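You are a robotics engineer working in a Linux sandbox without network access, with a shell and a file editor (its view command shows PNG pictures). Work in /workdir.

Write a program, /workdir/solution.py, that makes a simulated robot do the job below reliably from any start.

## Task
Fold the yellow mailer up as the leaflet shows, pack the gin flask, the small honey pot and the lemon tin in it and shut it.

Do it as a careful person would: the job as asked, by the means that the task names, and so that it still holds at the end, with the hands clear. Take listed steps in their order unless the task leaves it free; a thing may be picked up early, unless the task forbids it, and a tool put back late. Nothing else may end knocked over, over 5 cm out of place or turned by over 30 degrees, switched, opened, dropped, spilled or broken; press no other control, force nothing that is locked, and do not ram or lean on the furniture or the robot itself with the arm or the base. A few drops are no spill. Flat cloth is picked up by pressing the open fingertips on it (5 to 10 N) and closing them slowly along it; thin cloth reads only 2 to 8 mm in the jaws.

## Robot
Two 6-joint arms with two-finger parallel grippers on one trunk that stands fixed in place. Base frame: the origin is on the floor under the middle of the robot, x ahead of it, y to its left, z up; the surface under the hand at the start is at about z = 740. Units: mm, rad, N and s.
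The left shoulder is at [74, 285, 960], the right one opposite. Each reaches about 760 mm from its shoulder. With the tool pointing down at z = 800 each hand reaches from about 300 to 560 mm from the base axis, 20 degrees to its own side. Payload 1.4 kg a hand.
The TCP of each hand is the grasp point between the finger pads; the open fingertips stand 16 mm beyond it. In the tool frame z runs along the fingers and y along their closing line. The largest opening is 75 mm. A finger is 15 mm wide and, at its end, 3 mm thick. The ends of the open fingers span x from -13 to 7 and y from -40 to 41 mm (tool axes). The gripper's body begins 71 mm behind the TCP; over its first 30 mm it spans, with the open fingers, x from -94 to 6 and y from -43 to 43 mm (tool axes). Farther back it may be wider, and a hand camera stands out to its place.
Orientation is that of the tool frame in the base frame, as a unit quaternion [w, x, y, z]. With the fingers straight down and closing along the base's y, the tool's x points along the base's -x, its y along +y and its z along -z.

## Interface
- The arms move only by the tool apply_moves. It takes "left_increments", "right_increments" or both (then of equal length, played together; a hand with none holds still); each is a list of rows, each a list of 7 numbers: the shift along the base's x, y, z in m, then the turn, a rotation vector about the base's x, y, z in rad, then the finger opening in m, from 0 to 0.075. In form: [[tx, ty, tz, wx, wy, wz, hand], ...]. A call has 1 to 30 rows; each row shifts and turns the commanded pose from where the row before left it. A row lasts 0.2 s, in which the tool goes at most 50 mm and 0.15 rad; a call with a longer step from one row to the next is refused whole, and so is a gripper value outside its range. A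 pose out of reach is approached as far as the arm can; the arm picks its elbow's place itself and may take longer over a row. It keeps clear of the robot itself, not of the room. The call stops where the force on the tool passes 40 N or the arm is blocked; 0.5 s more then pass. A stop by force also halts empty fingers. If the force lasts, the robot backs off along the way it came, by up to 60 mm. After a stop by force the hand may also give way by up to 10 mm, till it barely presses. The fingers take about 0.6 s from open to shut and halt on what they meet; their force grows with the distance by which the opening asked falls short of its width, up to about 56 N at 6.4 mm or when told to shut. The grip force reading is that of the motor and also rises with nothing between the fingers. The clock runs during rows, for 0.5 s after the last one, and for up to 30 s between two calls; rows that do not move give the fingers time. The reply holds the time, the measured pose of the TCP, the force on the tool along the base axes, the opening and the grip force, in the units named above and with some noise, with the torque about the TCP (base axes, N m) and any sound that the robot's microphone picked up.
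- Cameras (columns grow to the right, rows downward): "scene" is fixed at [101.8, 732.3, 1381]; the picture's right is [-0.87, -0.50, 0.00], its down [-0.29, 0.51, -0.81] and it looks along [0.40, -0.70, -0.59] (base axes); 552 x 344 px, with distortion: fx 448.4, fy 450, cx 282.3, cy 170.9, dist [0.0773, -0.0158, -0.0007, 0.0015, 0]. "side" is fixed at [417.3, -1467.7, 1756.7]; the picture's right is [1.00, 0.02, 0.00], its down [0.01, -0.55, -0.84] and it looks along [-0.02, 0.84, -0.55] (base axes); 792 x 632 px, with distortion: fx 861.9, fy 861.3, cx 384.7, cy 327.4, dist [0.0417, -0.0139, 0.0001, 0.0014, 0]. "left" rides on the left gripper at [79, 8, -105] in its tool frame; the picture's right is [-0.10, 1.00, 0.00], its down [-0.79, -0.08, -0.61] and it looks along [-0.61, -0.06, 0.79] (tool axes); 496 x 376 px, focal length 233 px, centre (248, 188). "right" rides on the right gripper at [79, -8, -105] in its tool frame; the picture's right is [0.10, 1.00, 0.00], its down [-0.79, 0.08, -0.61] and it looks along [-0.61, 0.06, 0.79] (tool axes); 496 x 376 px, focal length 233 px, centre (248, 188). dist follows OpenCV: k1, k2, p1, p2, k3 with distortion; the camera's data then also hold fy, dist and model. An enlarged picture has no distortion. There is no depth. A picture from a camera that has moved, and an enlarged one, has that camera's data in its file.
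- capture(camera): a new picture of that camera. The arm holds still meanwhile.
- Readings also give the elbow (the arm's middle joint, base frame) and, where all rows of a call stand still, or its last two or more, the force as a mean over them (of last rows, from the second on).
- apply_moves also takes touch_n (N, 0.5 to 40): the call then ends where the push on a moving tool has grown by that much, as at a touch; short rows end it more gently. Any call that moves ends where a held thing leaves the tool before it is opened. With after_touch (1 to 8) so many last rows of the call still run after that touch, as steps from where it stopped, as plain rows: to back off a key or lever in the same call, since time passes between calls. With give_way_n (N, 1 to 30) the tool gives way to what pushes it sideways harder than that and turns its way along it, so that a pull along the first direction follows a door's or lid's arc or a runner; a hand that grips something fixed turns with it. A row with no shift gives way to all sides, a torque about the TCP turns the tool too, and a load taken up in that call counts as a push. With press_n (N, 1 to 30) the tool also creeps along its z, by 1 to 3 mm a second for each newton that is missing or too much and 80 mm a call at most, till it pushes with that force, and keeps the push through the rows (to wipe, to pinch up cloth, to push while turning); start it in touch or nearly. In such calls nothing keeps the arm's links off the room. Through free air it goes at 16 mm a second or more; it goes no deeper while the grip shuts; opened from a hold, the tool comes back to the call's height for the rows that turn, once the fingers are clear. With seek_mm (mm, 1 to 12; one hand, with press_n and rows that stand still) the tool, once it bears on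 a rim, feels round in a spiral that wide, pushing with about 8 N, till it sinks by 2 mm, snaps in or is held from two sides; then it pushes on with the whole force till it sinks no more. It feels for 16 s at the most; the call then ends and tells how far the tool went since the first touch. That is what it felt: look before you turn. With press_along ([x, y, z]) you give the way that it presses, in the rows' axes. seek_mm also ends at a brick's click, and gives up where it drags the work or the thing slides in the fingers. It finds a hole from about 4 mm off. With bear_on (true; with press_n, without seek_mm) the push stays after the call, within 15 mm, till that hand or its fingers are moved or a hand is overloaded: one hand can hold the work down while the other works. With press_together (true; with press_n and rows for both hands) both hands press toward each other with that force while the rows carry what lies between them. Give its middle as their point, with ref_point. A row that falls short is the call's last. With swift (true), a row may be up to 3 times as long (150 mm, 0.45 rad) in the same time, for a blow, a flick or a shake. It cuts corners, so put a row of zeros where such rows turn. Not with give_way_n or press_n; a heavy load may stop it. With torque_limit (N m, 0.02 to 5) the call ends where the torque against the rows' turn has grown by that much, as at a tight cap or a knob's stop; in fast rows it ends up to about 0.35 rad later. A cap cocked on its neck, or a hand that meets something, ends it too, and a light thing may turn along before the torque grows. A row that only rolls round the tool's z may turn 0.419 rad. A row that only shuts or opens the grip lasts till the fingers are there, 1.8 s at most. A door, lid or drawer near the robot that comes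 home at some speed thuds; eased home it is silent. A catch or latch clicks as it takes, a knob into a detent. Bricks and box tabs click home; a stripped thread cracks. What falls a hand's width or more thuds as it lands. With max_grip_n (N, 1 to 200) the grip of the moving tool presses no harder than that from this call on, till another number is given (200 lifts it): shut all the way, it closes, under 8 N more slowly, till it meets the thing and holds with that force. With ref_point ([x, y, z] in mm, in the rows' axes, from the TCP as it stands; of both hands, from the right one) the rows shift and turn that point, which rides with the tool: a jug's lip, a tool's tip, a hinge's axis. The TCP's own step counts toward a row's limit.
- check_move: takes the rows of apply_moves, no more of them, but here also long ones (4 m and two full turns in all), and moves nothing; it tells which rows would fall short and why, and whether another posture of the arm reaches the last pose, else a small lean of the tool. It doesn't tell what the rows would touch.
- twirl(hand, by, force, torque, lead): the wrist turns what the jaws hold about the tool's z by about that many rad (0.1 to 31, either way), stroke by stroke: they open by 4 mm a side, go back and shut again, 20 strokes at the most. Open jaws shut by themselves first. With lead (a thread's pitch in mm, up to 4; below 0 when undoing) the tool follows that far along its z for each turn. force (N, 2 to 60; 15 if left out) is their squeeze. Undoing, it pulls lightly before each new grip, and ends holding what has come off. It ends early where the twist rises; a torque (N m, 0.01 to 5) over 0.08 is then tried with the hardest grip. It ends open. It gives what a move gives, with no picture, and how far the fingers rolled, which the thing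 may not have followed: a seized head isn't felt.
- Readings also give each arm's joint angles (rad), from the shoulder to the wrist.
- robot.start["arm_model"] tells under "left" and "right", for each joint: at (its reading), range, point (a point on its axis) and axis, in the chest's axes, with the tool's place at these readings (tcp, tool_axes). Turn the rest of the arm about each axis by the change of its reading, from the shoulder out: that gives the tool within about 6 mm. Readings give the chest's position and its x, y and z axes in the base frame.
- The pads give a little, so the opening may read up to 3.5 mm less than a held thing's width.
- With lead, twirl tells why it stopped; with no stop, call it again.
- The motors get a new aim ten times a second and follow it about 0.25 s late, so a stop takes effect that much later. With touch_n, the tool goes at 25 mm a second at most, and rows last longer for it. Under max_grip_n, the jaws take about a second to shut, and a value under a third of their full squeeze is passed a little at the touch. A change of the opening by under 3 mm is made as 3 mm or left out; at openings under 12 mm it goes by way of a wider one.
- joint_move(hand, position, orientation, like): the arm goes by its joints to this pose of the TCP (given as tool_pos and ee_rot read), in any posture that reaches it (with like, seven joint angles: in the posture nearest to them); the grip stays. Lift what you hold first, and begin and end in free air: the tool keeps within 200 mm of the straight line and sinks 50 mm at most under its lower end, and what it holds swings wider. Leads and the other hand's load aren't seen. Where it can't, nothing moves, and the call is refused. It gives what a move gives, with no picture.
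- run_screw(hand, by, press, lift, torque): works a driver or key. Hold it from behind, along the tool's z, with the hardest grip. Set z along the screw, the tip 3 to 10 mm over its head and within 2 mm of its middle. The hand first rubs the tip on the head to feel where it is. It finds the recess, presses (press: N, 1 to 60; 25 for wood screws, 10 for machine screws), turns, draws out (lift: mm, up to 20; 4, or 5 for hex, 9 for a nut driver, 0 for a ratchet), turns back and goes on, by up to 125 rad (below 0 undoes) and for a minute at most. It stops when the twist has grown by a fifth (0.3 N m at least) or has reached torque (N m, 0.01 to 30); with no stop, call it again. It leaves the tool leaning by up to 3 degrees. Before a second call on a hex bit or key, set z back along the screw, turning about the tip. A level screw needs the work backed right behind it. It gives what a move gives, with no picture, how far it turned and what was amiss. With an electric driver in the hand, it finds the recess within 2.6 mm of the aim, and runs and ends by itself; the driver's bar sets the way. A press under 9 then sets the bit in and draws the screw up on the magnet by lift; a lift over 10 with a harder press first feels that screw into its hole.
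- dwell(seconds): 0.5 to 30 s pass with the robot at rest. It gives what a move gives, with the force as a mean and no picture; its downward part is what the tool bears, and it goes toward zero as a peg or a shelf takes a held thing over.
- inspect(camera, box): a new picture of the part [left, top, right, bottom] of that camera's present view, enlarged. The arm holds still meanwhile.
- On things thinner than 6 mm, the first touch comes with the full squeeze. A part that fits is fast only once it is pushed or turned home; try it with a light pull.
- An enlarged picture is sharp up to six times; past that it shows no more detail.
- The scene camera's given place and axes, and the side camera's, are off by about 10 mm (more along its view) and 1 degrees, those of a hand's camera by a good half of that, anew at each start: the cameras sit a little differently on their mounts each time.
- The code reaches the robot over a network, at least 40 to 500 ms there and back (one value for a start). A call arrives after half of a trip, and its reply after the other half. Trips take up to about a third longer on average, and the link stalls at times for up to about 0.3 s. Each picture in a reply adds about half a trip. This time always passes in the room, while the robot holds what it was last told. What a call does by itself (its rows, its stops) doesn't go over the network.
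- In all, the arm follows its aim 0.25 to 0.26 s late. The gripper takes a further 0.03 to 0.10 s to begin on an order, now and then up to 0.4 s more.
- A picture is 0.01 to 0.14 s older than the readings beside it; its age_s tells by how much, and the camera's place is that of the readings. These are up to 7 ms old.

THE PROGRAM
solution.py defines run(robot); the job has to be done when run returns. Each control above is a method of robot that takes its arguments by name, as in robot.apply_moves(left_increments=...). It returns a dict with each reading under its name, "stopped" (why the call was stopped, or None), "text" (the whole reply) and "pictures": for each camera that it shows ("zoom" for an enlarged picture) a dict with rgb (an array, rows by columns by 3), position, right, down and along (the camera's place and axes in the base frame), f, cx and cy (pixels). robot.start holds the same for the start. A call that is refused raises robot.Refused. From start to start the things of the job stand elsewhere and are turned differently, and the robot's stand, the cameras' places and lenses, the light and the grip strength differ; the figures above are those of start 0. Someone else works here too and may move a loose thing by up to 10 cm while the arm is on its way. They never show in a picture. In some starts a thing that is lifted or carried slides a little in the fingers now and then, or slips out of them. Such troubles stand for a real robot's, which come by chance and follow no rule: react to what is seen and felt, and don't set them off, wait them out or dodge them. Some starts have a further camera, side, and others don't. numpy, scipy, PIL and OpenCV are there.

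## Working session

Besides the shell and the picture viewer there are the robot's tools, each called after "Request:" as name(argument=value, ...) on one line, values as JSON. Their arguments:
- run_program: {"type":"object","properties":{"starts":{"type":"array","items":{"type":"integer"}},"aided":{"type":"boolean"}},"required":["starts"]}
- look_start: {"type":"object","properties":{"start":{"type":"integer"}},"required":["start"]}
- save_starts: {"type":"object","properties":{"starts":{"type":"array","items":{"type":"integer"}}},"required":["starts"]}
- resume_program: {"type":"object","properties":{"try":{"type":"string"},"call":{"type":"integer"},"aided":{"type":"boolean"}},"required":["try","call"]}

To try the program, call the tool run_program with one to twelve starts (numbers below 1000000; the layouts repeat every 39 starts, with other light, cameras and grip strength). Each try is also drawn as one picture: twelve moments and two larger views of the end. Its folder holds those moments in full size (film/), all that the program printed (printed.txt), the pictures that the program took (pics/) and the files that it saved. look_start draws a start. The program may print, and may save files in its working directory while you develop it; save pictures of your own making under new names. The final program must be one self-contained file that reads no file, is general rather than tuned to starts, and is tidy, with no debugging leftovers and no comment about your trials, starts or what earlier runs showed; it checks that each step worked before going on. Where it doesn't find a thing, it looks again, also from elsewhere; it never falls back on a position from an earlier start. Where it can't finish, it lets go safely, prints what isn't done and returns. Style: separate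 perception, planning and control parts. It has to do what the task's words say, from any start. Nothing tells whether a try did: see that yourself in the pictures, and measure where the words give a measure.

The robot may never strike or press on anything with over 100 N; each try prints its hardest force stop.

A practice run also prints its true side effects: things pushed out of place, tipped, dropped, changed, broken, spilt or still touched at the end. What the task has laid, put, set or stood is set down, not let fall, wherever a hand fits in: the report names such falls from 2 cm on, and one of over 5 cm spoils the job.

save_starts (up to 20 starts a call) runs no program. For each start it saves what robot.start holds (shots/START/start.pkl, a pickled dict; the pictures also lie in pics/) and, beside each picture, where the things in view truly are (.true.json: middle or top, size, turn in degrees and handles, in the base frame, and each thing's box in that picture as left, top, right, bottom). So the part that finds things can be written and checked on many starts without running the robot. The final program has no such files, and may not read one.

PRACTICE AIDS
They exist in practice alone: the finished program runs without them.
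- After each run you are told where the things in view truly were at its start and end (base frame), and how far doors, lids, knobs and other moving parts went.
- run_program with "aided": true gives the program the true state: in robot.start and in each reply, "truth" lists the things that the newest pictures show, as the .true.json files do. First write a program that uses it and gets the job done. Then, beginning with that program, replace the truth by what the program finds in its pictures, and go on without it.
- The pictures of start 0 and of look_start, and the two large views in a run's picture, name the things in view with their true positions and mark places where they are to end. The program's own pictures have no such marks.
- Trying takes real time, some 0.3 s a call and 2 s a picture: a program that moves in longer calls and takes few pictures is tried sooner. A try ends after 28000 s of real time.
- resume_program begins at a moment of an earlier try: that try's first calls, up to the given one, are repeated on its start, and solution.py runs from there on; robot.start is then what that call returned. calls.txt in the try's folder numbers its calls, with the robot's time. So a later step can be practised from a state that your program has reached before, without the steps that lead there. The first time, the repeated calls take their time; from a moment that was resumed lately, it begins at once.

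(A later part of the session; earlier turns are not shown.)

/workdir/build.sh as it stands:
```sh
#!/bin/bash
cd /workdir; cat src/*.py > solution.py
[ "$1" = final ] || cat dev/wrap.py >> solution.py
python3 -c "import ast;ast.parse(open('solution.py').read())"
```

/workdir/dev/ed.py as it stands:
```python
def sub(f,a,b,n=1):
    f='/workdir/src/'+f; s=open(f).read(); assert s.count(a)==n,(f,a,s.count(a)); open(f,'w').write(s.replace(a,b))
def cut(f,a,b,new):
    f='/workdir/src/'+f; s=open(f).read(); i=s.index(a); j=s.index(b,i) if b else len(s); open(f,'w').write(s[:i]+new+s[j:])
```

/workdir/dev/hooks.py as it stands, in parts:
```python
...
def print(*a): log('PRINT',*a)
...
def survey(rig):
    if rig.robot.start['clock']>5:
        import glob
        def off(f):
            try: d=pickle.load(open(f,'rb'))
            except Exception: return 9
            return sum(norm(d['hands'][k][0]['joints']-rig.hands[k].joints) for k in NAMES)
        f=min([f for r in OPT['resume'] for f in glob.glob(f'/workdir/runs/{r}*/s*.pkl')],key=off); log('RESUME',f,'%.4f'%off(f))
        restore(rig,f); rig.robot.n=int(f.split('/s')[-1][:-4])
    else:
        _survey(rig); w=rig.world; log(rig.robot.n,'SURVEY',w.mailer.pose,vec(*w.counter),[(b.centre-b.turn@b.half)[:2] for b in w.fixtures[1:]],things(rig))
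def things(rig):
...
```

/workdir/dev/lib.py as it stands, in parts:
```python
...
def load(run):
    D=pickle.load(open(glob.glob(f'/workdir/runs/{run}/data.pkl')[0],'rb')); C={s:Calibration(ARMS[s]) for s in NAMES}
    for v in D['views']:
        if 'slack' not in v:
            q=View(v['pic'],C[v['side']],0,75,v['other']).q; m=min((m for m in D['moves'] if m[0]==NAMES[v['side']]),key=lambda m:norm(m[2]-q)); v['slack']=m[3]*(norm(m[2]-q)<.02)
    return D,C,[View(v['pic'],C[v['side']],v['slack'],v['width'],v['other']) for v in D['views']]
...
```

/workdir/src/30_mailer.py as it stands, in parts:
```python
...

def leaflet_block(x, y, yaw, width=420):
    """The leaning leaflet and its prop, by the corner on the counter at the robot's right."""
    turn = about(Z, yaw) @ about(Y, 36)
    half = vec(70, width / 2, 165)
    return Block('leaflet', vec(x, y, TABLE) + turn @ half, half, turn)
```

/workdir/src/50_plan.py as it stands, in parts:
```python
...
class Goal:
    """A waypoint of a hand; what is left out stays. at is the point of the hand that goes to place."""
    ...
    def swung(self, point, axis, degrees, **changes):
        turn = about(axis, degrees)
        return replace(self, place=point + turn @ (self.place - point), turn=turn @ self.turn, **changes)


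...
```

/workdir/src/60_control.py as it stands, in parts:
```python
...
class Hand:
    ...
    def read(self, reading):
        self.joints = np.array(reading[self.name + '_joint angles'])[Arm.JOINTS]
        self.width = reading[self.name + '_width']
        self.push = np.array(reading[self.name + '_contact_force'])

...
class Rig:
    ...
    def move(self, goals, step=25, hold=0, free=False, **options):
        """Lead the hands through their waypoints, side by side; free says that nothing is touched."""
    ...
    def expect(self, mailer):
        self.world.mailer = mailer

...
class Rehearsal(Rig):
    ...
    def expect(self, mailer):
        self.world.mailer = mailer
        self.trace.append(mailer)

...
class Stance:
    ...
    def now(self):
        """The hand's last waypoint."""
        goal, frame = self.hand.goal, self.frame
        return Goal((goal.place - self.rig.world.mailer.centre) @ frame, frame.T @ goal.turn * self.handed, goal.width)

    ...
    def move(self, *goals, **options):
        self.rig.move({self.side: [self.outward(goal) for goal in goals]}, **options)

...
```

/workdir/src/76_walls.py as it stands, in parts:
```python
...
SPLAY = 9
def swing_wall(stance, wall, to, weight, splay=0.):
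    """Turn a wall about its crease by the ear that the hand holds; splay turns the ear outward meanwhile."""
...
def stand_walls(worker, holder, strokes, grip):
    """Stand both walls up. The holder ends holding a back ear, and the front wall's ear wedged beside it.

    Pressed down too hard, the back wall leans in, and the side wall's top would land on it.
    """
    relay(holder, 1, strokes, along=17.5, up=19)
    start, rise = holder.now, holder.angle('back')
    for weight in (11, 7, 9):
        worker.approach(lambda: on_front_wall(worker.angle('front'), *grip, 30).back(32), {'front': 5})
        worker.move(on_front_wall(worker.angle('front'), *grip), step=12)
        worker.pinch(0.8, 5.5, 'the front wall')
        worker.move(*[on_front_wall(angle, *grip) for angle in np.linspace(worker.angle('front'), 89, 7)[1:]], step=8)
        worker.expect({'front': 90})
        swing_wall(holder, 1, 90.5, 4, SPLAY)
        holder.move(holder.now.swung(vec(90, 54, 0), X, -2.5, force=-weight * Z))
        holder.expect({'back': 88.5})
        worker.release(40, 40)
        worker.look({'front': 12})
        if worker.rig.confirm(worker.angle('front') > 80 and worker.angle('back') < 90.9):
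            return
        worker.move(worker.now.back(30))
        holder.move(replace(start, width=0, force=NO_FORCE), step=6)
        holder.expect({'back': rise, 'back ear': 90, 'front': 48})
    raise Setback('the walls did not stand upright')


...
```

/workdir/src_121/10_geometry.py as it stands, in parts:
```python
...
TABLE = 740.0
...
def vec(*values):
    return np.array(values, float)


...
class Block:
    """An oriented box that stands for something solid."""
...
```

```bash
cd /workdir; cut -c1-150 runs/143_start119/log.txt | tail -n +7 | head -50
```

```text
  268 v3 look stand_wall r q0.92/106 d[ 1.1 -1.3  0.4] tip[-0.7  0.6 -0.2] err[ 3.6 -1.4  0.3] 
  . 271 stand_wa r 55,-82,30 lag -0,-2,0 w31.0 box -4,1,-0 beL=90.2
  . 272 stand_wa r 54,-81,30 lag 1,-3,0 w2.4 
  . 273 stand_wa r 54,-55,42 lag 1,0,0 w2.4 box -3,-1,-0 front=89.0 back=41.9 beL=89.8
  . 274 swing_wa l -92,37,16 lag 1,1,1 w2.2  back=90.7 beL=80.8
  . 275 stand_wa l -92,36,16 lag 1,2,3 w2.2  back=88.4
  . 276 stand_wa r 56,-58,40 lag -1,3,2 w39.6 box -1,2,2 front=62.9 back=88.1 beL=78.9
  . 277 stand_wa r 70,-50,81 lag 2,-5,-3 w39.6 box -1,4,3 front=49.0 beL=77.9
  278 v4 look stand_wall r q0.93/82 d[2.1 3.  2.9] tip[0. 0. 0.] err[ 2.6 -1.6 -0.1] 
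  . 279 stand_wa r 78,-60,108 lag 1,-2,-2 w39.6 box -3,2,0
  . 280 stand_wa l -88,54,24 lag 0,0,-0 w2.2 box -2,-0,1 back=42.5 beL=89.7
  283 v5 look stand_wall r q0.93/116 d[-0.2 -1.2  0.7] tip[ 0.1  0.4 -0.4] err[ 1.4 -1.8 -0.2] 
  . 288 stand_wa r 54,-80,30 lag 1,-1,2 w29.5 box -1,3,0
  . 289 stand_wa r 52,-79,31 lag 3,-2,1 w2.4  oR=0.3
  . 290 stand_wa r 51,-53,43 lag 4,-2,-1 w2.4  front=87.3 back=43.0
  . 291 swing_wa l -91,39,16 lag 2,-1,2 w2.2  back=91.4 feL=89.0 beL=80.8
  . 292 stand_wa l -90,38,16 lag 1,0,3 w2.2  back=89.3
  . 293 stand_wa r 53,-56,42 lag 2,1,0 w39.6 box 1,7,3 front=60.3 beL=78.6
  . 294 stand_wa r 70,-54,79 lag 2,-2,-1 w39.6  front=49.0 beL=77.9
  295 v6 look stand_wall r q0.97/88 d[3.5 6.5 3.2] tip[0. 0. 0.] err[ 1.5 -1.3 -0.1] 
  . 296 stand_wa r 75,-66,106 lag 2,-1,-0 w39.6 box -2,1,0 back=88.9
  . 297 stand_wa l -87,54,26 lag -1,1,-2 w2.2  back=44.0 beL=89.1
  300 v7 look stand_wall r q0.92/174 d[-4.9  2.1 -0.6] tip[ 3.  -1.4  0.3] err[-4.3  1.  -1.5] 
  . 305 stand_wa r 55,-81,31 lag 0,0,1 w29.5 box 4,0,2
  . 306 stand_wa r 54,-79,32 lag 1,-2,0 w2.6  front=48.3
  . 307 stand_wa r 53,-56,42 lag 2,1,0 w2.6  front=86.7 oR=0.9
  . 308 swing_wa l -85,34,17 lag -1,-0,-3 w2.2 box 6,-0,2 back=91.2 beL=79.6
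  . 309 stand_wa l -85,34,16 lag -1,1,-1 w2.2  back=89.5 beL=80.1
  . 310 stand_wa r 57,-57,41 lag -2,2,1 w39.6 box 8,5,4 front=60.7 back=87.9 oR=0.6 beL=77.4
  . 311 stand_wa r 71,-55,80 lag 1,-1,-1 w39.6  front=49.0 beL=76.7
  312 v8 look stand_wall r q0.35/100 d[ 6.6 -5.5 -0.8] tip[0. 0. 0.] err[-9.5 -4.9 -4.9] front=90/49
PRINT Setback while trying to lock the first side: the mailer is not as expected.
   at ['lock_first_side:2243', 'stand_walls:2162', 'look:1790', 'look:60'] front=49 back=88 feR=90 beR=90 tR=20 feL=89 beL=77 tL=15
END calls 312 cpu 2 clock None
```

```bash
cd /workdir; for s in 120 126 136 140 152 154 121; do echo == $s; awk '/DO lock_first/{f=1} /crease_s/{f=0} f' runs/138_start$s/log.txt 2>/dev/null| grep -E "^  \. .*stand_wa" | sed -n '3,6p' | cut -c5-120; done; grep -c "did not stand" runs/13[0-8]*/log.txt | grep -v ":0"
```

```text
== 120
293 stand_wa l -54,-54,43 lag -1,-1,-1 w2.5  front=89
295 stand_wa r 91,35,14 lag -1,4,4 w2.0 box -1,1,-1 back=90 beR=81
296 stand_wa l -55,-54,42 lag 0,-0,-0 w39.5  front=86
297 stand_wa l -70,-54,79 lag -2,-1,-0 w39.5 
== 126
237 stand_wa r 55,-54,44 lag 0,-1,-2 w2.4  front=88
239 stand_wa l -93,35,15 lag 3,2,3 w1.9  back=91 beL=81
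240 stand_wa r 55,-54,44 lag -0,-1,-2 w40.3 
241 stand_wa r 71,-55,78 lag 1,-0,0 w40.3 
== 136
278 stand_wa r 53,-56,43 lag 2,1,-1 w2.6  front=90
280 stand_wa l -90,34,13 lag 1,5,7 w1.9  back=90 beL=81
281 stand_wa r 54,-55,43 lag 1,1,-1 w39.4 
282 stand_wa r 71,-51,80 lag 1,-4,-1 w39.4 
== 140
336 stand_wa l -54,-54,42 lag -1,-0,-0 w2.6  front=88
338 stand_wa r 89,34,13 lag 2,3,4 w2.0  back=90 beR=80
339 stand_wa l -54,-54,42 lag -1,-0,0 w39.7 
340 stand_wa l -71,-55,79 lag -1,-0,-0 w39.7 
== 152
332 stand_wa l -55,-55,44 lag 0,-0,-2 w2.3 box 1,2,0 front=88
334 stand_wa r 92,35,16 lag -3,2,1 w2.0  back=93 beR=79
335 stand_wa l -55,-54,43 lag 0,-0,-1 w40.6 
336 stand_wa l -70,-55,80 lag -2,-0,-2 w40.6 
== 154
273 stand_wa l -56,-53,45 lag 1,-2,-3 w2.5  front=88
275 stand_wa r 90,36,15 lag 0,2,2 w1.9  back=91 beR=80
276 stand_wa l -56,-54,42 lag 1,-1,0 w40.3  front=86
277 stand_wa l -72,-56,76 lag 0,1,2 w40.3 
== 121
runs/136_start75/log.txt:1
```

```bash
cd /workdir; python3 - <<'E'
exec(open('/workdir/dev/ed.py').read())
sub('76_walls.py',"""        swing_wall(holder, 1, 90.5, 4, SPLAY)
        holder.move(holder.now.swung(vec(90, 54, 0), X, -2.5, force=-weight * Z))
        holder.expect({'back': 88.5})
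""","""        swing_wall(holder, 1, 89, 4, SPLAY)
        holder.move(Goal(force=-weight * Z))
        holder.expect({'back': 88})
""")
sub('76_walls.py',"along=17.5, up=19","along=17.5, up=24.5")
E
./build.sh; cat src/74_flat.py | sed -n 1,96p
```

```text
# ======================================================================================
# Skills: creasing the flat blank and sliding it
# ======================================================================================

WALLS = {-1: 'front', 1: 'back'}


def press_base(holder, yaw=90, pitch=35, y=5):
    holder.approach(lambda: Goal((45, y, 45), facing(yaw, pitch), 70), shift=5, exact=False)
    holder.move(Goal((45, y, 4)), Goal(force=-20 * Z), step=20)


def lift_off(holder):
    holder.move(Goal(force=NO_FORCE), Goal(holder.now.place + 45 * Z))


def scoop(worker, name, crease, reach, y, pitch, arc, push):
    """Catch a panel's free edge on the pad of the outer finger and raise it along an arc of angles."""
    turn, at, edge = facing(0, pitch, 12), vec(5 * (pitch > 3), -18, 0), crease + reach
    worker.approach(lambda: Goal((edge + 9, y, 30 + 0.5 * worker.angle(name)), turn, 36, at=at), exact=False)
    start = worker.angle(name)
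    if start < 5:
        worker.move(Goal((edge + 6, y, 7), at=at), free=True)
        worker.rig.settle(worker.side)
        worker.rig.require(worker.rig.world.on_counter(worker.hand.goal.place, 15), 'no counter under the finger', Infeasible)
        worker.move(Goal((edge + 6, y, -1), at=at), Goal(force=-6 * Z), Goal((edge, y, -1), at=at, force=(-6, 0, -6)),
                    Goal(force=(-6, 0, -3)), Goal(force=(-6, 0, 0)), step=3)
    else:
        low = max(start - 12, 1)
        worker.move(round_crease(crease, y, low, reach + 12, at=at), round_crease(crease, y, low, reach - 2, at=at), step=6)
    inward = 6 if start < 5 else 2
    worker.move(*[round_crease(crease, y, angle, reach, inward, min(angle / 12, push), at=at)
                  for angle in arc if angle > start - 8 or angle == arc[-1]], step=2)
    return at


def crease_ear(rig, side, end, flip, wall, pitch, brace=()):
    """Fold an ear right over, so that it springs back to stand upright."""
    worker, holder = Stance(rig, side, end, flip), Stance(rig, -side, -end, flip)
    name, y = WALLS[wall] + ' ear', 78 * wall
    press_base(holder, *brace)
    at = scoop(worker, name, 90, 49, y, pitch, (2, 5, 8, 12, 16, 20, 26, 32, 40, 50, 60), 1.5)
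    over = [(66, 44, 3), (75, 39, 0)] + [(angle, 38, 0) for angle in (90, 105, 120, 135, 150, 165, 178)]
    worker.move(*[round_crease(90, y, angle, radius, inward, 2, 1.5, at=at) for angle, radius, inward in over], step=7)
    worker.move(round_crease(90, y, 179, 38, 0, 7, 1.5, at=at), hold=1)
    worker.move(*[round_crease(90, y, angle, 40, 0, max(0, angle - 90) / 45, 1.5, at=at) for angle in range(165, 70, -15)],
                round_crease(90, y, 75, 70, at=at), step=10)
    worker.expect({name: 95})
    lift_off(holder)


def crease_flap(rig, side, pitch):
    """Bend a side flap's inner wall up, so that a finger gets under it later."""
    worker, holder = Stance(rig, side), Stance(rig, -side)
    press_base(holder)
    at = scoop(worker, 'top', 155, 58, 0, pitch, (2, 5, 8, 12, 16, 22, 32, 44, 56, 68, 78), 1.5)
    worker.move(Goal(force=NO_FORCE), round_crease(155, 0, 45, 80, at=at))
    worker.expect({'top': 16})
    lift_off(holder)


def pinch_ear(stance, wall, pitch, **where):
    name = WALLS[wall]

    def aim():
        return on_ear(wall, stance.angle(name), stance.angle(name + ' ear'), pitch, **where)

    stance.approach(lambda: aim().back(42))
    stance.move(aim(), step=12)
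    stance.pinch(0.8, 5.5, 'an ear')
    stance.expect({name + ' ear': 90})


def drag(stance, poses):
    """Slide the mailer, which the hand holds, through these poses."""
    rig, target = stance.rig, poses[-1]
    for _ in range(2):
        grip, goals = stance.now, []
        for pose in poses:
            rig.expect(rig.world.mailer.at(*pose))
            goals.append(stance.outward(grip))
        rig.move({stance.side: [goal.moved(1.5 * Z) for goal in goals[:-1]] + goals[-1:]}, step=14)
        stance.look(shift=8)
        if pose_gap(rig.world.mailer.pose, target) < 9:
            break
        poses = pose_line(rig.world.mailer.pose, target)


def slide_by_ear(rig, side, end, flip, wall, pitch, poses):
    stance = Stance(rig, side, end, flip)
    rest(rig, -side)
    pinch_ear(stance, wall, pitch)
    drag(stance, poses)
    stance.release(28, 50)
```

Request:
resume_program(try="138_start119", call=245, aided=true)

```text
start 119: the program ran to its end; ended at 780 s after 73 calls; force stops 0; side effects: none; picture: runs/144_start119/film.png
truly, at the start (base frame, mm): yellow mailer middle [287.0, -20.0, 741.0], turned -83.0 degrees; gin flask middle [414.0, 304.0, 751.0], turned -98.0 degrees; yellow mailer inside top [291.0, -19.0, 743.0], turned -83.0 degrees; small honey pot middle [298.0, -332.0, 756.0], turned 17.0 degrees; lemon tin middle [546.0, -157.0, 749.0], turned -135.0 degrees; yellow mailer right inner wall middle [309.0, -205.0, 741.0], turned to 0.0 degrees (shut 90.0, open 0.0); yellow mailer right wall top middle [305.0, -174.0, 741.0], turned to 0.0 degrees (shut 90.0, open 0.0); yellow mailer right outer wall middle [301.0, -142.0, 741.0], turned to -0.0 degrees (shut 90.0, open 0.0); yellow mailer right back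 ear middle [381.0, -123.0, 741.0], turned to 0.0 degrees (shut 90.0, open 0.0); yellow mailer right front ear middle [219.0, -142.0, 741.0], turned to -0.0 degrees (shut 90.0, open 0.0); yellow mailer left outer wall middle [272.0, 102.0, 741.0], turned to -0.0 degrees (shut 90.0, open 0.0); yellow mailer left front ear middle [192.0, 83.0, 741.0], turned to -0.0 degrees (shut 90.0, open 0.0); yellow mailer left wall top middle [268.0, 134.0, 741.0], turned to 0.0 degrees (shut 90.0, open 0.0); yellow mailer right lid wing middle [463.0, -103.0, 741.0], turned to 0.0 degrees (shut 90.0, open 0.0); yellow mailer left back ear middle [354.0, 103.0, 741.0], turned to 0.0 degrees (shut 90.0, open 0.0); yellow mailer front wall middle [205.0, -30.0, 741.0], turned to -0.0 degrees (shut 90.0, open 0.0)
truly, at the end (base frame, mm): yellow mailer middle [399.0, -34.0, 741.0], turned -89.0 degrees; gin flask middle [414.0, 304.0, 751.0], turned -98.0 degrees; yellow mailer inside top [403.0, -34.0, 743.0], turned -89.0 degrees; small honey pot middle [298.0, -332.0, 756.0], turned 17.0 degrees; lemon tin middle [392.0, -382.0, 749.0], turned -134.0 degrees; yellow mailer left lid wing middle [454.0, 70.0, 853.0], turned to 0.2 degrees (shut 90.0, open 0.0); yellow mailer right lid wing middle [458.0, -137.0, 853.0], turned to 0.0 degrees (shut 90.0, open 0.0); yellow mailer right wall top middle [401.0, -125.0, 800.0], turned to 79.2 degrees (shut 90.0, open 0.0); yellow mailer tuck flap middle [459.0, -33.0, 930.0], turned to -0.0 degrees (shut 90.0, open 0.0); yellow mailer left front ear middle [367.0, 54.0, 770.0], turned to 92.2 degrees (shut 90.0, open 0.0); yellow mailer left inner wall middle [396.0, 151.0, 752.0], turned to 1.3 degrees (shut 90.0, open 0.0); yellow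 mailer right outer wall middle [401.0, -128.0, 771.0], turned to 89.6 degrees (shut 90.0, open 0.0); yellow mailer right inner wall middle [401.0, -121.0, 772.0], turned to 99.9 degrees (shut 90.0, open 0.0); yellow mailer left back ear middle [429.0, 56.0, 770.0], turned to 91.2 degrees (shut 90.0, open 0.0); yellow mailer left wall top middle [397.0, 120.0, 743.0], turned to 15.0 degrees (shut 90.0, open 0.0); yellow mailer lid middle [456.0, -33.0, 852.0], turned to -0.0 degrees (shut 90.0, open 0.0)
truly, parts that move: yellow mailer right inner wall turns from 90 (shut) to 0 (open) degrees: 0 at the start, 0 to 112.2 on the way, 99.9 at the end; yellow mailer right wall top turns from 90 (shut) to 0 (open) degrees: 0 at the start, 0 to 99.5 on the way, 79.2 at the end; yellow mailer right outer wall turns from 90 (shut) to 0 (open) degrees: -0 at the start, -0 to 90.5 on the way, 89.6 at the end; yellow mailer right back ear turns from 90 (shut) to 0 (open) degrees: 0 at the start, 0 to 91.7 on the way, 89.5 at the end; yellow mailer right front ear turns from 90 (shut) to 0 (open) degrees: -0 at the start, -0 to 91.7 on the way, 89.5 at the end; yellow mailer left outer wall turns from 90 (shut) to 0 (open) degrees: -0 at the start, -0 to 0.6 on the way, 0.6 at the end; yellow mailer left front ear turns from 90 (shut) to 0 (open) degrees: -0 at the start, -0 to 92.2 on the way, 92.2 at the end; yellow mailer left wall top turns from 90 (shut) to 0 (open) degrees: 0 at the start, 0 to 15 on the way, 15 at the end
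```

```bash
cd /workdir; cut -c1-150 runs/144_start119/log.txt | tail -n +7 | head -40
```

```text
  267 v3 look stand_wall r q0.90/105 d[ 0.9 -1.3  0.4] tip[-0.4  0.5 -0.4] err[ 3.3 -1.1  0.2] 
  . 269 stand_wa r 54,-84,29 lag 1,0,1 w31.0 box -3,1,-0 beL=90.3
  . 270 stand_wa r 54,-82,30 lag 1,-1,-0 w2.4  front=44.6
  . 271 stand_wa r 53,-54,42 lag 2,-1,-0 w2.4  front=89.2 back=41.7
  . 272 swing_wa l -94,32,16 lag 3,0,2 w2.2  back=89.0 beL=81.4
  . 273 stand_wa l -93,31,16 lag 2,2,2 w2.2 
  . 274 stand_wa r 54,-55,42 lag 1,0,-0 w40.5 
  . 275 stand_wa r 70,-52,81 lag 2,-4,-3 w40.5 
  276 v4 look stand_wall r q0.91/97 d[-0.5 -1.6  0.5] tip[0. 0. 0.] err[ 2.7 -1.7  0.4] 
  279 v5 look crease_sid r q0.87/131 d[-1.   0.9  0.4] tip[ 1.2 -1.1 -0.4] err[1.7 0.3 1. ] 
  . 282 crease_s r 185,1,28 lag -0,-1,-1 w44.4 box -2,-0,-1 feL=89.9
  . 283 crease_s r 167,0,60 lag 0,-0,0 w44.4  oR=10.0 tR=29.9 iR=7.4 beL=81.8
  . 284 crease_s r 148,1,82 lag -2,-1,2 w44.7  oR=22.3 tR=38.2 iR=10.3 oL=0.6
  . 285 crease_s r 120,1,97 lag -2,-1,2 w44.7  oR=39.6 tR=43.4 iR=12.6
  . 286 crease_s r 77,2,106 lag 2,-2,-1 w44.4  oR=70.2 tR=39.8 iR=11.4
  . 287 crease_s r 43,4,95 lag -3,-4,1 w44.4  oR=90.4 tR=44.3 iR=12.2
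  . 288 crease_s r 35,4,77 lag -4,-4,1 w44.4  tR=69.0 iR=13.9
  . 289 crease_s r 32,4,59 lag -3,-3,-1 w44.4  oR=88.3 tR=93.8 iR=13.4
  . 290 crease_s r 132,0,92 lag -1,-0,4 w44.4  oR=48.1 tR=47.2 iR=4.9
  . 291 crease_s r 152,-24,127 lag 0,-2,-2 w44.4 
  293 v6 look roll_side r q0.87/113 d[ 0.1 -0.5  0.5] tip[0.  1.1 0.3] err[1.8 0.8 1.7] tR=54/47
  . 295 roll_sid r 80,2,51 lag 1,-1,-0 w58.5  oR=90.3 tR=76.1 iR=8.3
  . 296 roll_sid r 80,1,47 lag -1,-1,2 w44.7  tR=84.6 iR=9.7
  . 297 roll_sid r 82,-1,41 lag -2,1,4 w38.9  feR=90.1 tR=98.8 iR=12.0
  . 298 roll_sid r 79,-1,37 lag -2,1,1 w39.2  tR=99.5 iR=21.2
  . 299 roll_sid r 78,2,31 lag -2,-2,-1 w36.3  front=89.6 iR=37.0
  . 300 roll_sid r 82,3,25 lag -3,-3,-1 w30.1  tR=99.1 iR=54.2
  . 301 squeeze_ r 84,7,23 lag -1,-7,-4 w26.0  feR=91.1 beR=90.8 tR=90.5 iR=70.5 feL=89.6
302 STOP in row 2 (right hand): the held thing left the tool; the commanded  [] squeeze_side:2224<roll_side:2211<lock_first_side:2246
  . 303 squeeze_ r 90,7,24 lag -1,-6,-4 w12.3 l -91,33,14 lag 2,3,4 w2.2  feR=91.6 beR=91.5 tR=68.6 iR=108.1
  . 303 squeeze_ r 90,7,24 lag -1,-6,-4 w12.3 
  . 304 squeeze_ r 91,7,24 lag -1,-7,-4 w9.2  feR=89.9 beR=89.9 tR=67.8 iR=112.2
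  . 305 squeeze_ r 92,6,24 lag -2,-6,-3 w9.9  tR=68.2 iR=111.7
  . 306 squeeze_ r 91,6,23 lag -1,-5,-3 w9.9  tR=70.4 iR=109.6
307 heard: click, click
  . 307 squeeze_ r 93,4,19 lag -3,-4,2 w10.1  back=88.1 tR=79.6 iR=100.7
  . 308 squeeze_ r 91,6,20 lag -1,-6,-0 w9.2  iR=101.1
  . 309 squeeze_ r 92,-4,17 lag -2,4,3 w26.2  feR=89.5 beR=89.5 oR=89.6 tR=79.2 iR=99.9
  . 310 roll_sid r 91,-11,79 lag -1,1,-1 w26.2 
 318 v8 STOCK q0.98 [402. -31. -88.] err[ 3.1 -1.2 -0.1]  | front=89 back=88 feR=90 beR=90 oR=90 tR=79 iR=100 feL=92 beL=91 tL=15 
```

```bash
cd /workdir
grep -n "up=24.5\|89, 4, SPLAY" src/76_walls.py | cut -c1-120; cat src/70_survey.py; sed -n 1,158p src/45_find.py | grep -n "^def \|^class "; grep -n "blocked" -B6 runs/138_start142/log.txt | cut -c1-170 | head -24
```

```text
54:    relay(holder, 1, strokes, along=17.5, up=24.5)
62:        swing_wall(holder, 1, 89, 4, SPLAY)

# ======================================================================================
# Skills: looking round
# ======================================================================================

def rest(rig, side):
    rig.travel(side, resting(side))


def sweep_counter(rig, yaw=0):
    """Views that together cover the whole counter."""
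    views = []
    for side in (LEFT, RIGHT):
        for place, pitch in (((290, 250, 930), -14), ((340, 270, 1000), 26)):
            with contextlib.suppress(Infeasible):
                rig.travel(side, Goal(vec(*place) * [1, -side, 1], tool(side * yaw, pitch), OPEN))
                views.append(rig.view(side))
    return views


def circle_blank(rig, side):
    """Views of the flat blank from postures as unlike each other as can be."""
    arm, views = ARMS[side], []
    places, turns = viewpoints(arm, rig.world.mailer.centre, attitudes(side, 0, 15), (230, 300))
    q, room = arm.solve(places, turns)
    clear = (places + turns @ arm.camera[0])[:, 0] > TRUNK.half[0] - 40
    q = q[(room > 0.12) & clear & (rig.router(side, OPEN).gaps(q) > 30)]
    stops = [rig.hands[side].q]
    for _ in range(7 * bool(len(q))):
        stops.append(q[norm(q[:, None] - stops).min(1).argmax()])
    del stops[0]
    while stops:
        stop = stops.pop(int(norm(stops - rig.hands[side].q).argmin()))
        with contextlib.suppress(Infeasible):
            rig.travel(side, Goal(*arm.pose(stop), (OPEN, 40)[len(views) % 2]))
            views.append(rig.view(side))
    rest(rig, side)
    return views


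def survey(rig):
    """Find the blank, calibrate both arms on it, and find all else on the counter."""
    world = rig.world
    world.fixtures = [leaflet_block(410, -60, 0, 900), Block('unseen', vec(500, 0, TABLE), vec(400, 900, 50))]
    first = [rig.view(side, rig.robot.start['pictures'][name]) for side, name in NAMES.items()]
    for yaw in (0, 20, -20):
        wide, first = first + sweep_counter(rig, yaw), []
        world.mailer, _ = search_mailer(Mailer(400, 0, 0), wide, (220, 260, 180))
        mailer = calibrate(world.mailer, wide + circle_blank(rig, LEFT) + circle_blank(rig, RIGHT))
        if mailer:
            break
    rig.require(mailer, 'the flat mailer was not found')
    for hand in rig.hands.values():
        hand.rebase(OPEN)
    world.mailer, world.counter = mailer, find_counter(wide)
    leaflet = find_leaflet(mailer, wide) or find_leaflet(mailer, sweep_counter(rig, -20))
    world.fixtures = [Block('wall', vec(world.counter[1] + 100, 0, TABLE), vec(100, 1000, 600))] + [leaflet] * bool(leaflet)
    world.things = find_things(SIZES, wide, world)
    seek_things(rig)


def seek_things(rig):
    """Look all over the counter for the things whose place is not known."""
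    world = rig.world
    for yaw in (0, 25, -25):
        if any(name not in world.things for name in world.unpacked()):
            world.things = find_things(world.unpacked(), sweep_counter(rig, yaw), world)


def step_back(rig, side):
    """Bring a hand to its own side of the mailer, where it sees all of it."""
    arm, centre = ARMS[side], rig.world.mailer.centre
    places, turns = viewpoints(arm, centre + 20 * Z, attitudes(side, 62, 25), (400, 440))
    q, room = arm.solve(places, turns)
    aside = (side * (centre[1] - places[:, 1]) > 130) & ((places + turns @ arm.camera[0])[:, 0] > TRUNK.half[0] - 30)
    for k in np.flatnonzero((room > 0.1) & aside & (rig.router(side, OPEN).gaps(q) > 30))[:4]:
        with contextlib.suppress(Infeasible):
            return rig.travel(side, Goal(places[k], turns[k], OPEN))
    rest(rig, side)


def take_stock(rig):
    """Step back with both hands and see how the mailer and the things stand."""
    world = rig.world
    try:
        step_back(rig, RIGHT)
        step_back(rig, LEFT)
    except Infeasible:
        step_back(rig, LEFT)
        step_back(rig, RIGHT)
    views = [rig.view(side) for side in NAMES]
    for view in views:
        view.discount(world.solids(mailer=False))
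    fit = reconstruct(world.mailer, views)
    world.mailer = fit.mailer
    colours = [Colours(view, world) for view in views]
    for name, thing in list(world.things.items()):
        if any(c.misses(thing) for c in colours) and max(c.match(thing)[0] for c in colours) < 0.4:
            del world.things[name]
    seek_things(rig)
    for name, spot in world.slipped.items():
        if name not in world.things and len(world.mailer.locked) == 2 and all(np.abs(spot) < (95, 60)):
            world.packed[name] = spot
    world.slipped = {}

6:def find_counter(views):
31:def find_leaflet(mailer, views):
46:def coloured_parts(thing):
57:class Colours:
118:def polish(thing, colours):
135:def find_things(names, views, world):
45-234 DO slide_by_ear s=1 e=1 f=1 w=1 p=10 p=[ 410. -112.  -80.] 29.6s
46-  238 v63 look pinch_ear r q0.92/127 d[1.  1.2 0.2] tip[-0.6  0.1 -0.1] err[-1.4  1.4  0.7] tR=23/17 iR=0/7
47-  243 v64 look drag r q0.95/76 d[ 1.7 -1.6  0.7] tip[0. 0. 0.] err[-2.9  0.9  0.8] tR=22/17 iR=0/7
48- 250 v66 STOCK q0.94 [ 407. -114.  -80.] err[-3.3 -0.3  0.3] tR=24/17 iR=0/7 | front=46 feR=90 beR=90 tR=17 iR=7 feL=90 beL=96 tL=14 iL=3 
49-250 DO lock_first_side s=1 s=[(45, 43), (52, 90)] g=[55 42] 0.9s
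50-  253 v67 look pinch_ear r q0.95/144 d[-0.2  2.6  0.2] tip[-0.1  0.   0.9] err[-3.5  2.3  0.6] tR=23/17 iR=0/7
51:258 STOP in row 4 (right hand): the arm was blocked (forearm on something ou [] pinch_ear:2065<relay:2121<stand_walls:2145<lock_first_side:2238
52:PRINT Setback while trying to lock the first side: stopped in row 4 (right hand): the arm was blocked (forearm on something outside); the commanded pose is now the mea
53-   at ['lock_first_side:2238', 'stand_walls:2145', 'relay:2121', 'pinch_ear:2065'] front=46 feR=90 beR=90 tR=17 iR=7 feL=90 beL=96 tL=14 iL=3
54- 269 v69 STOCK q0.94 [ 407. -114.  -80.] err[-3.2 -0.3  0.3] tR=24/17 iR=0/7 feL=97/90 | front=46 feR=90 beR=90 tR=17 iR=7 feL=90 beL=96 tL=14 iL=3 
55-269 DO lock_first_side s=1 s=[(45, 43), (52, 90)] g=[55 42] 0.9s
56-  272 v70 look pinch_ear r q0.95/144 d[-0.3  2.6  0.2] tip[ 0.  -0.1  0.4] err[-3.6  2.3  0.6] tR=23/17 iR=0/7 feL=97/90
57:275 STOP in row 1 (right hand): the arm was blocked (forearm on something ou [] pinch_ear:2064<relay:2121<stand_walls:2145<lock_first_side:2238
58:PRINT Setback while trying to lock the first side: stopped in row 1 (right hand): the arm was blocked (forearm on something outside); the commanded pose is now the mea
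59-   at ['lock_first_side:2238', 'stand_walls:2145', 'relay:2121', 'pinch_ear:2064'] front=46 feR=90 beR=90 tR=17 iR=7 feL=90 beL=96 tL=14 iL=3
60- 286 v72 STOCK q0.94 [ 407. -114.  -80.] err[-3.1 -0.5  0.3] tR=24/17 iR=0/7 feL=99/90 | front=46 feR=90 beR=90 tR=17 iR=7 feL=90 beL=96 tL=14 iL=3 
61-286 DO lock_first_side s=1 s=[(45, 43), (52, 90)] g=[55 42] 1.1s
62-  289 v73 look pinch_ear r q0.96/140 d[-0.4  2.5  0.3] tip[ 0.  -0.1  0.2] err[-3.5  2.   0.6] tR=23/17 iR=0/7 feL=99/90
63:293 STOP in row 1 (right hand): the arm was blocked (forearm on something ou [] pinch_ear:2064<relay:2121<stand_walls:2145<lock_first_side:2238
64:PRINT Setback while trying to lock the first side: stopped in row 1 (right hand): the arm was blocked (forearm on something outside); the commanded pose is now the mea
65-   at ['lock_first_side:2238', 'stand_walls:2145', 'relay:2121', 'pinch_ear:2064'] front=46 feR=90 beR=90 tR=17 iR=7 feL=90 beL=96 tL=14 iL=3
66:300 STOP in row 3 (right hand): the arm was blocked; the commanded pose is n [] step_back:1915<take_stock:1923<take_stock:122
67:PRINT Setback while trying to look round: stopped in row 3 (right hand): the arm was blocked; the commanded pose is now the measured one.
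```

```bash
cd /workdir; cat dev/sim.py | cut -c1-240; sed -n 1,45p src/45_find.py; grep -h SURVEY runs/13[468]_start*/log.txt | cut -c1-100 | head -30
```

```text
# offline planning check: the whole job on perfect rehearsal rigs
exec(open('/workdir/dev/lib.py').read())
import traceback
class Dry(Rehearsal):
    def __init__(s,rig): s.world,s.hands,s.heard,s.trace=rig.world,rig.hands,'',[]; s.rows=0; s.tries=rig.tries; s.caution=0
    route=Rig.route
    def travel(s,*a): Rig.travel(s,*a)
    def play(s,plans,*a): Rehearsal.play(s,plans,*a); s.rows+=len(list(plans.values())[0][0])+a[1]+3
def describe(k): return k.func.__name__+' '+' '.join(f'{a[0]}={np.round(b[-1]) if a=="poses" else np.round([b.x,b.y]) if a=="target" else b}' for a,b in k.keywords.items())
def layout(k):
    W=pickle.load(open('/workdir/dev/worlds.pkl','rb'))[k]; T=truths(k); m=T['yellow mailer']
    w=World(Mailer(*m['centre'][:2],m['yaw']),{n:Thing(n,*T[t]['centre'][:2],T[t]['yaw']+90) for n,t in TN.items()},counter=W[0])
    w.fixtures=[Block('wall',vec(w.counter[1]+100,0,TABLE),vec(100,1000,600)),leaflet_block(*W[1])]; return w
def dry(k,verbose=True):
    r=Rig(Fake(k)); r.world=layout(k); r=Dry(r); out=[]; t0=time.time()
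    for s in NAMES: r.hands[s].goal=resting(s); r.hands[s].q=ARMS[s].solve(resting(s).place,resting(s).turn)[0]
    for i in range(60):
        for s in NAMES: step_back(r,s)
        w=next_work(r)
        if not w: break
        t=time.time()
        try: sk=plan(r,w); out.append(describe(sk)+' %.1fs'%(time.time()-t)); sk(r)
        except Setback as e: out.append('FAIL '+w.name+' '+str(e)+str([(f.name,f.lineno) for f in traceback.extract_tb(e.__traceback__)][1:])); break
    print(k,'rows',r.rows,'cpu %.0f'%(time.time()-t0),'n',len(out),'slides',sum('slide' in o for o in out),'parks',sum('park' in o for o in out),r.world.mailer.pose,out[-1] if 'FAIL' in out[-1] else '')
    if verbose: print('\n'.join('   '+o for o in out))
    return r
if __name__=='__main__':
    for k in map(int,sys.argv[2:]): dry(k,sys.argv[1]=='v')

# ======================================================================================
# Perception: the counter, the leaflet and the things to pack
# ======================================================================================

def find_counter(views):
    """The counter's front and back (x) and its right and left ends (y), where the bright top stops."""
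    xs, ys = np.arange(110, 930, 3.), np.arange(-720, 720, 3.)
    points = np.dstack([*np.meshgrid(xs, ys), np.full((len(ys), len(xs)), TABLE)])
    light, total = 0, 1e-9
    for view in views:
        pixels = view.project(points)
        weight = sample(view.seen, pixels) * (view.depth(points) > 50) * unit(view.place - points)[..., 2] ** 8
        light, total = light + weight * sample(view.light, pixels), total + weight
    light = np.ma.masked_array(light / total, total < 1e-3)

    def rise(profile, places, allowed):
        """Where the profile first gets bright; without a clear step, the first place that was seen."""
        seen = ~np.ma.getmaskarray(profile)
        profile = np.interp(np.arange(len(places)), np.flatnonzero(seen), profile[seen])
        steps = np.convolve(np.sqrt(profile), [1, 1, 1, 0, 0, 0, -1, -1, -1], 'same')
        steps = np.where(allowed, np.pad(steps[5:-5], 5), 0)
        return places[steps.argmax() if steps.max() > 4.5 else seen.argmax()]

    front = max(TRUNK.half[0], rise(np.ma.median(light[np.abs(ys) < 400], 0), xs, (xs > 140) & (xs < 400)))
    back = rise(np.ma.median(light[(ys > -450) & (ys < -50)], 0)[::-1], xs[::-1], np.abs(xs[::-1] - front - 530) < 70)
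    across = np.ma.median(light[:, (xs > front + 50) & (xs < front + 200)], 1)
    return front, min(back, front + 545), rise(across, ys, ys < -420), rise(across[::-1], ys[::-1], ys[::-1] > 420)


def find_leaflet(mailer, views):
    """The leaflet, by the row of three yellow boxes along its foot."""
    figures = [(u, w, 1) for u in range(22, 130, 13) for w in (21, 36, 61, 76)]
    figures += [(middle + u, w, 1) for middle in (210, 346) for u in (-42, -21, 0, 21, 42) for w in (42, 58)]
    figures += [(u, w, -1) for u in (-6, 4, 145, 279) for w in (20, 35, 50, 65, 80)]
    figures += [(u, w, -1) for u in range(15, 400, 25) for w in (-6, 5, 96)]
    figures = np.array(figures, float)
    points = np.column_stack([figures[:, 1] * sin(36), figures[:, 0], TABLE + figures[:, 1] * cos(36)])
    views = [copy.copy(view) for view in views]
    for view in views:
        view.evidence = (view.evidence + 0.3 * view.seen) * (1 - view.silhouette(mailer.outlines()))
    pose, score = best_pose(points, figures[:, 2] / len(figures), views, vec(570, 130, 0), vec(190, 220, 24))
    return leaflet_block(*pose) if score > 0.35 else None


45 SURVEY [ 335.5 -173.   -89.6] [ 155.  698. -654.  492.] [array([441.3,  58.7])] flask:[292. 158.]
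46 SURVEY [390.7  77.7 -99.1] [ 290.  835. -495.  657.] [array([568.4, 245.1])] flask:[420. 498.]e4 
47 SURVEY [443.   -8.  -89.1] [ 344.  889. -549.  600.] [array([649.5, 183.8])] flask:[457. 439.]e4 
45 SURVEY [ 386.4 -113.   -75.2] [ 203.  740. -654.  489.] [array([539.6,  65.1])] flask:[386. 331.]
40 SURVEY [ 232.5 -162.2  -86.7] [ 150.  695. -648.  498.] [array([465.3,  83.6])] flask:[369. 209.]
44 SURVEY [366.1  31.8 158. ] [ 188.  733. -543.  603.] [array([452.3, 196.5])] flask:[297. 300.]e3 
46 SURVEY [337.9  24.6 -87.9] [ 194.  734. -561.  576.] [array([533.5, 147.6])] flask:[409. 331.]e4 
49 SURVEY [402.7 -64.5 -99.1] [ 206.  746. -597.  549.] [array([532.4,  86. ])] flask:[435. 256.]e1 
45 SURVEY [290.3 -15.4 -82.1] [ 197.  742. -570.  552.] [array([528. , 132.7])] flask:[413. 308.]e3 
46 SURVEY [309.4 -51.8 -85.7] [ 194.  739. -600.  546.] [array([423.6, 123.6])] flask:[343. 310.]e2 
47 SURVEY [ 406.    92.7 -109.6] [ 194.  737. -456.  579.] [array([531.3, 276.9])] flask:[415. 411.]
42 SURVEY [425.5  45.6 146.4] [ 230.  775. -483.  663.] [array([547.6, 247.3])] flask:[392. 412.]e2 
43 SURVEY [ 380.4 -169.5    7.7] [ 191.  731. -624.  495.] [array([496. ,  63.1])] flask:[435. 366.]
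45 SURVEY [ 335.5 -172.7  -89.5] [ 155.  698. -654.  492.] [array([440.7,  59. ])] flask:[290. 157.]
40 SURVEY [ 232.2 -161.4  -86.7] [ 150.  695. -645.  498.] [array([463.9,  83.6])] flask:[369. 210.]
47 SURVEY [392.5 -68.4 -94.5] [ 188.  731. -609.  546.] [array([523.7, 119.2])] flask:[328. 346.]e2 
```

```bash
cd /workdir; python3 - <<'E'
exec(open('/workdir/dev/ed.py').read())
sub('30_mailer.py','''def leaflet_block(x''','''def wall_blocks(back):
    """The wall behind the counter, and the space before its window in which the sill and the blind's cords hang."""
    return [Block('wall', vec(back + 100, 0, TABLE), vec(100, 1000, 600)),
            Block('wall', vec(back, 0, TABLE + 390), vec(92, 1000, 300))]


def leaflet_block(x''')
sub('70_survey.py',"[Block('wall', vec(world.counter[1] + 100, 0, TABLE), vec(100, 1000, 600))] + [leaflet]","wall_blocks(world.counter[1]) + [leaflet]")
E
sed -i "s/w.fixtures=\[Block('wall',vec(w.counter\[1\]+100,0,TABLE),vec(100,1000,600)),leaflet_block(\*W\[1\])\]/w.fixtures=wall_blocks(w.counter[1])+[leaflet_block(*W[1])]/" dev/sim.py
sed -i "s/for b in w.fixtures\[1:\]\]/for b in w.fixtures[2:]]/" dev/hooks.py
python3 - <<'E'
import pickle
W=pickle.load(open('/workdir/dev/worlds.pkl','rb'))
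print(sorted((round(w[0][1]),k) for k,w in W.items()))
E
```

```text
[(686, 15), (686, 33), (692, 6), (692, 35), (695, 25), (728, 14), (731, 23), (731, 24), (731, 37), (733, 5), (733, 17), (734, 21), (736, 9), (736, 20), (736, 29), (737, 38), (739, 2), (739, 3), (742, 22), (742, 28), (746, 0), (746, 27), (769, 10), (772, 19), (775, 32), (784, 16), (787, 8), (787, 11), (788, 7), (793, 4), (796, 1), (829, 13), (832, 12), (832, 30), (835, 18), (877, 31), (889, 26)]
```

```bash
cd /workdir; export OMP_NUM_THREADS=1; (timeout 560 python3 dev/sim.py q 15 6 25 23 37 17 9 > /tmp/a.txt 2>&1 &) ; timeout 560 python3 dev/sim.py q 33 35 14 24 5 21 2 3 > /tmp/b.txt 2>&1; sleep 5; cut -c1-220 /tmp/a.txt /tmp/b.txt
```

```text
15 rows 6006 cpu 9 n 25 slides 6 parks 1 [402.   0. -90.] 
6 rows 6290 cpu 18 n 27 slides 7 parks 2 [402.   0. -90.] 
25 rows 6227 cpu 9 n 25 slides 7 parks 0 [402. -50. -90.] 
23 rows 6450 cpu 9 n 27 slides 7 parks 2 [402.   0. -90.] 
37 rows 5448 cpu 5 n 22 slides 4 parks 0 [402.   0. -90.] 
17 rows 5657 cpu 6 n 23 slides 4 parks 1 [402.   0. -90.] 
9 rows 5609 cpu 5 n 23 slides 4 parks 1 [402.   0. -90.] 
33 rows 6382 cpu 9 n 27 slides 8 parks 1 [402.   0. 270.] 
35 rows 6231 cpu 32 n 27 slides 7 parks 2 [402. -25. -90.] 
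14 rows 5840 cpu 6 n 24 slides 4 parks 2 [402.   0. -90.] 
24 rows 6692 cpu 13 n 29 slides 9 parks 2 [402. -50. -90.] 
5 rows 5974 cpu 7 n 25 slides 6 parks 1 [402.   0. -90.] 
21 rows 5639 cpu 6 n 23 slides 5 parks 0 [402.   0. -90.] 
2 rows 5660 cpu 6 n 23 slides 4 parks 1 [402.   0. -90.] 
3 rows 5983 cpu 9 n 24 slides 6 parks 0 [402.   0. -90.] 
```

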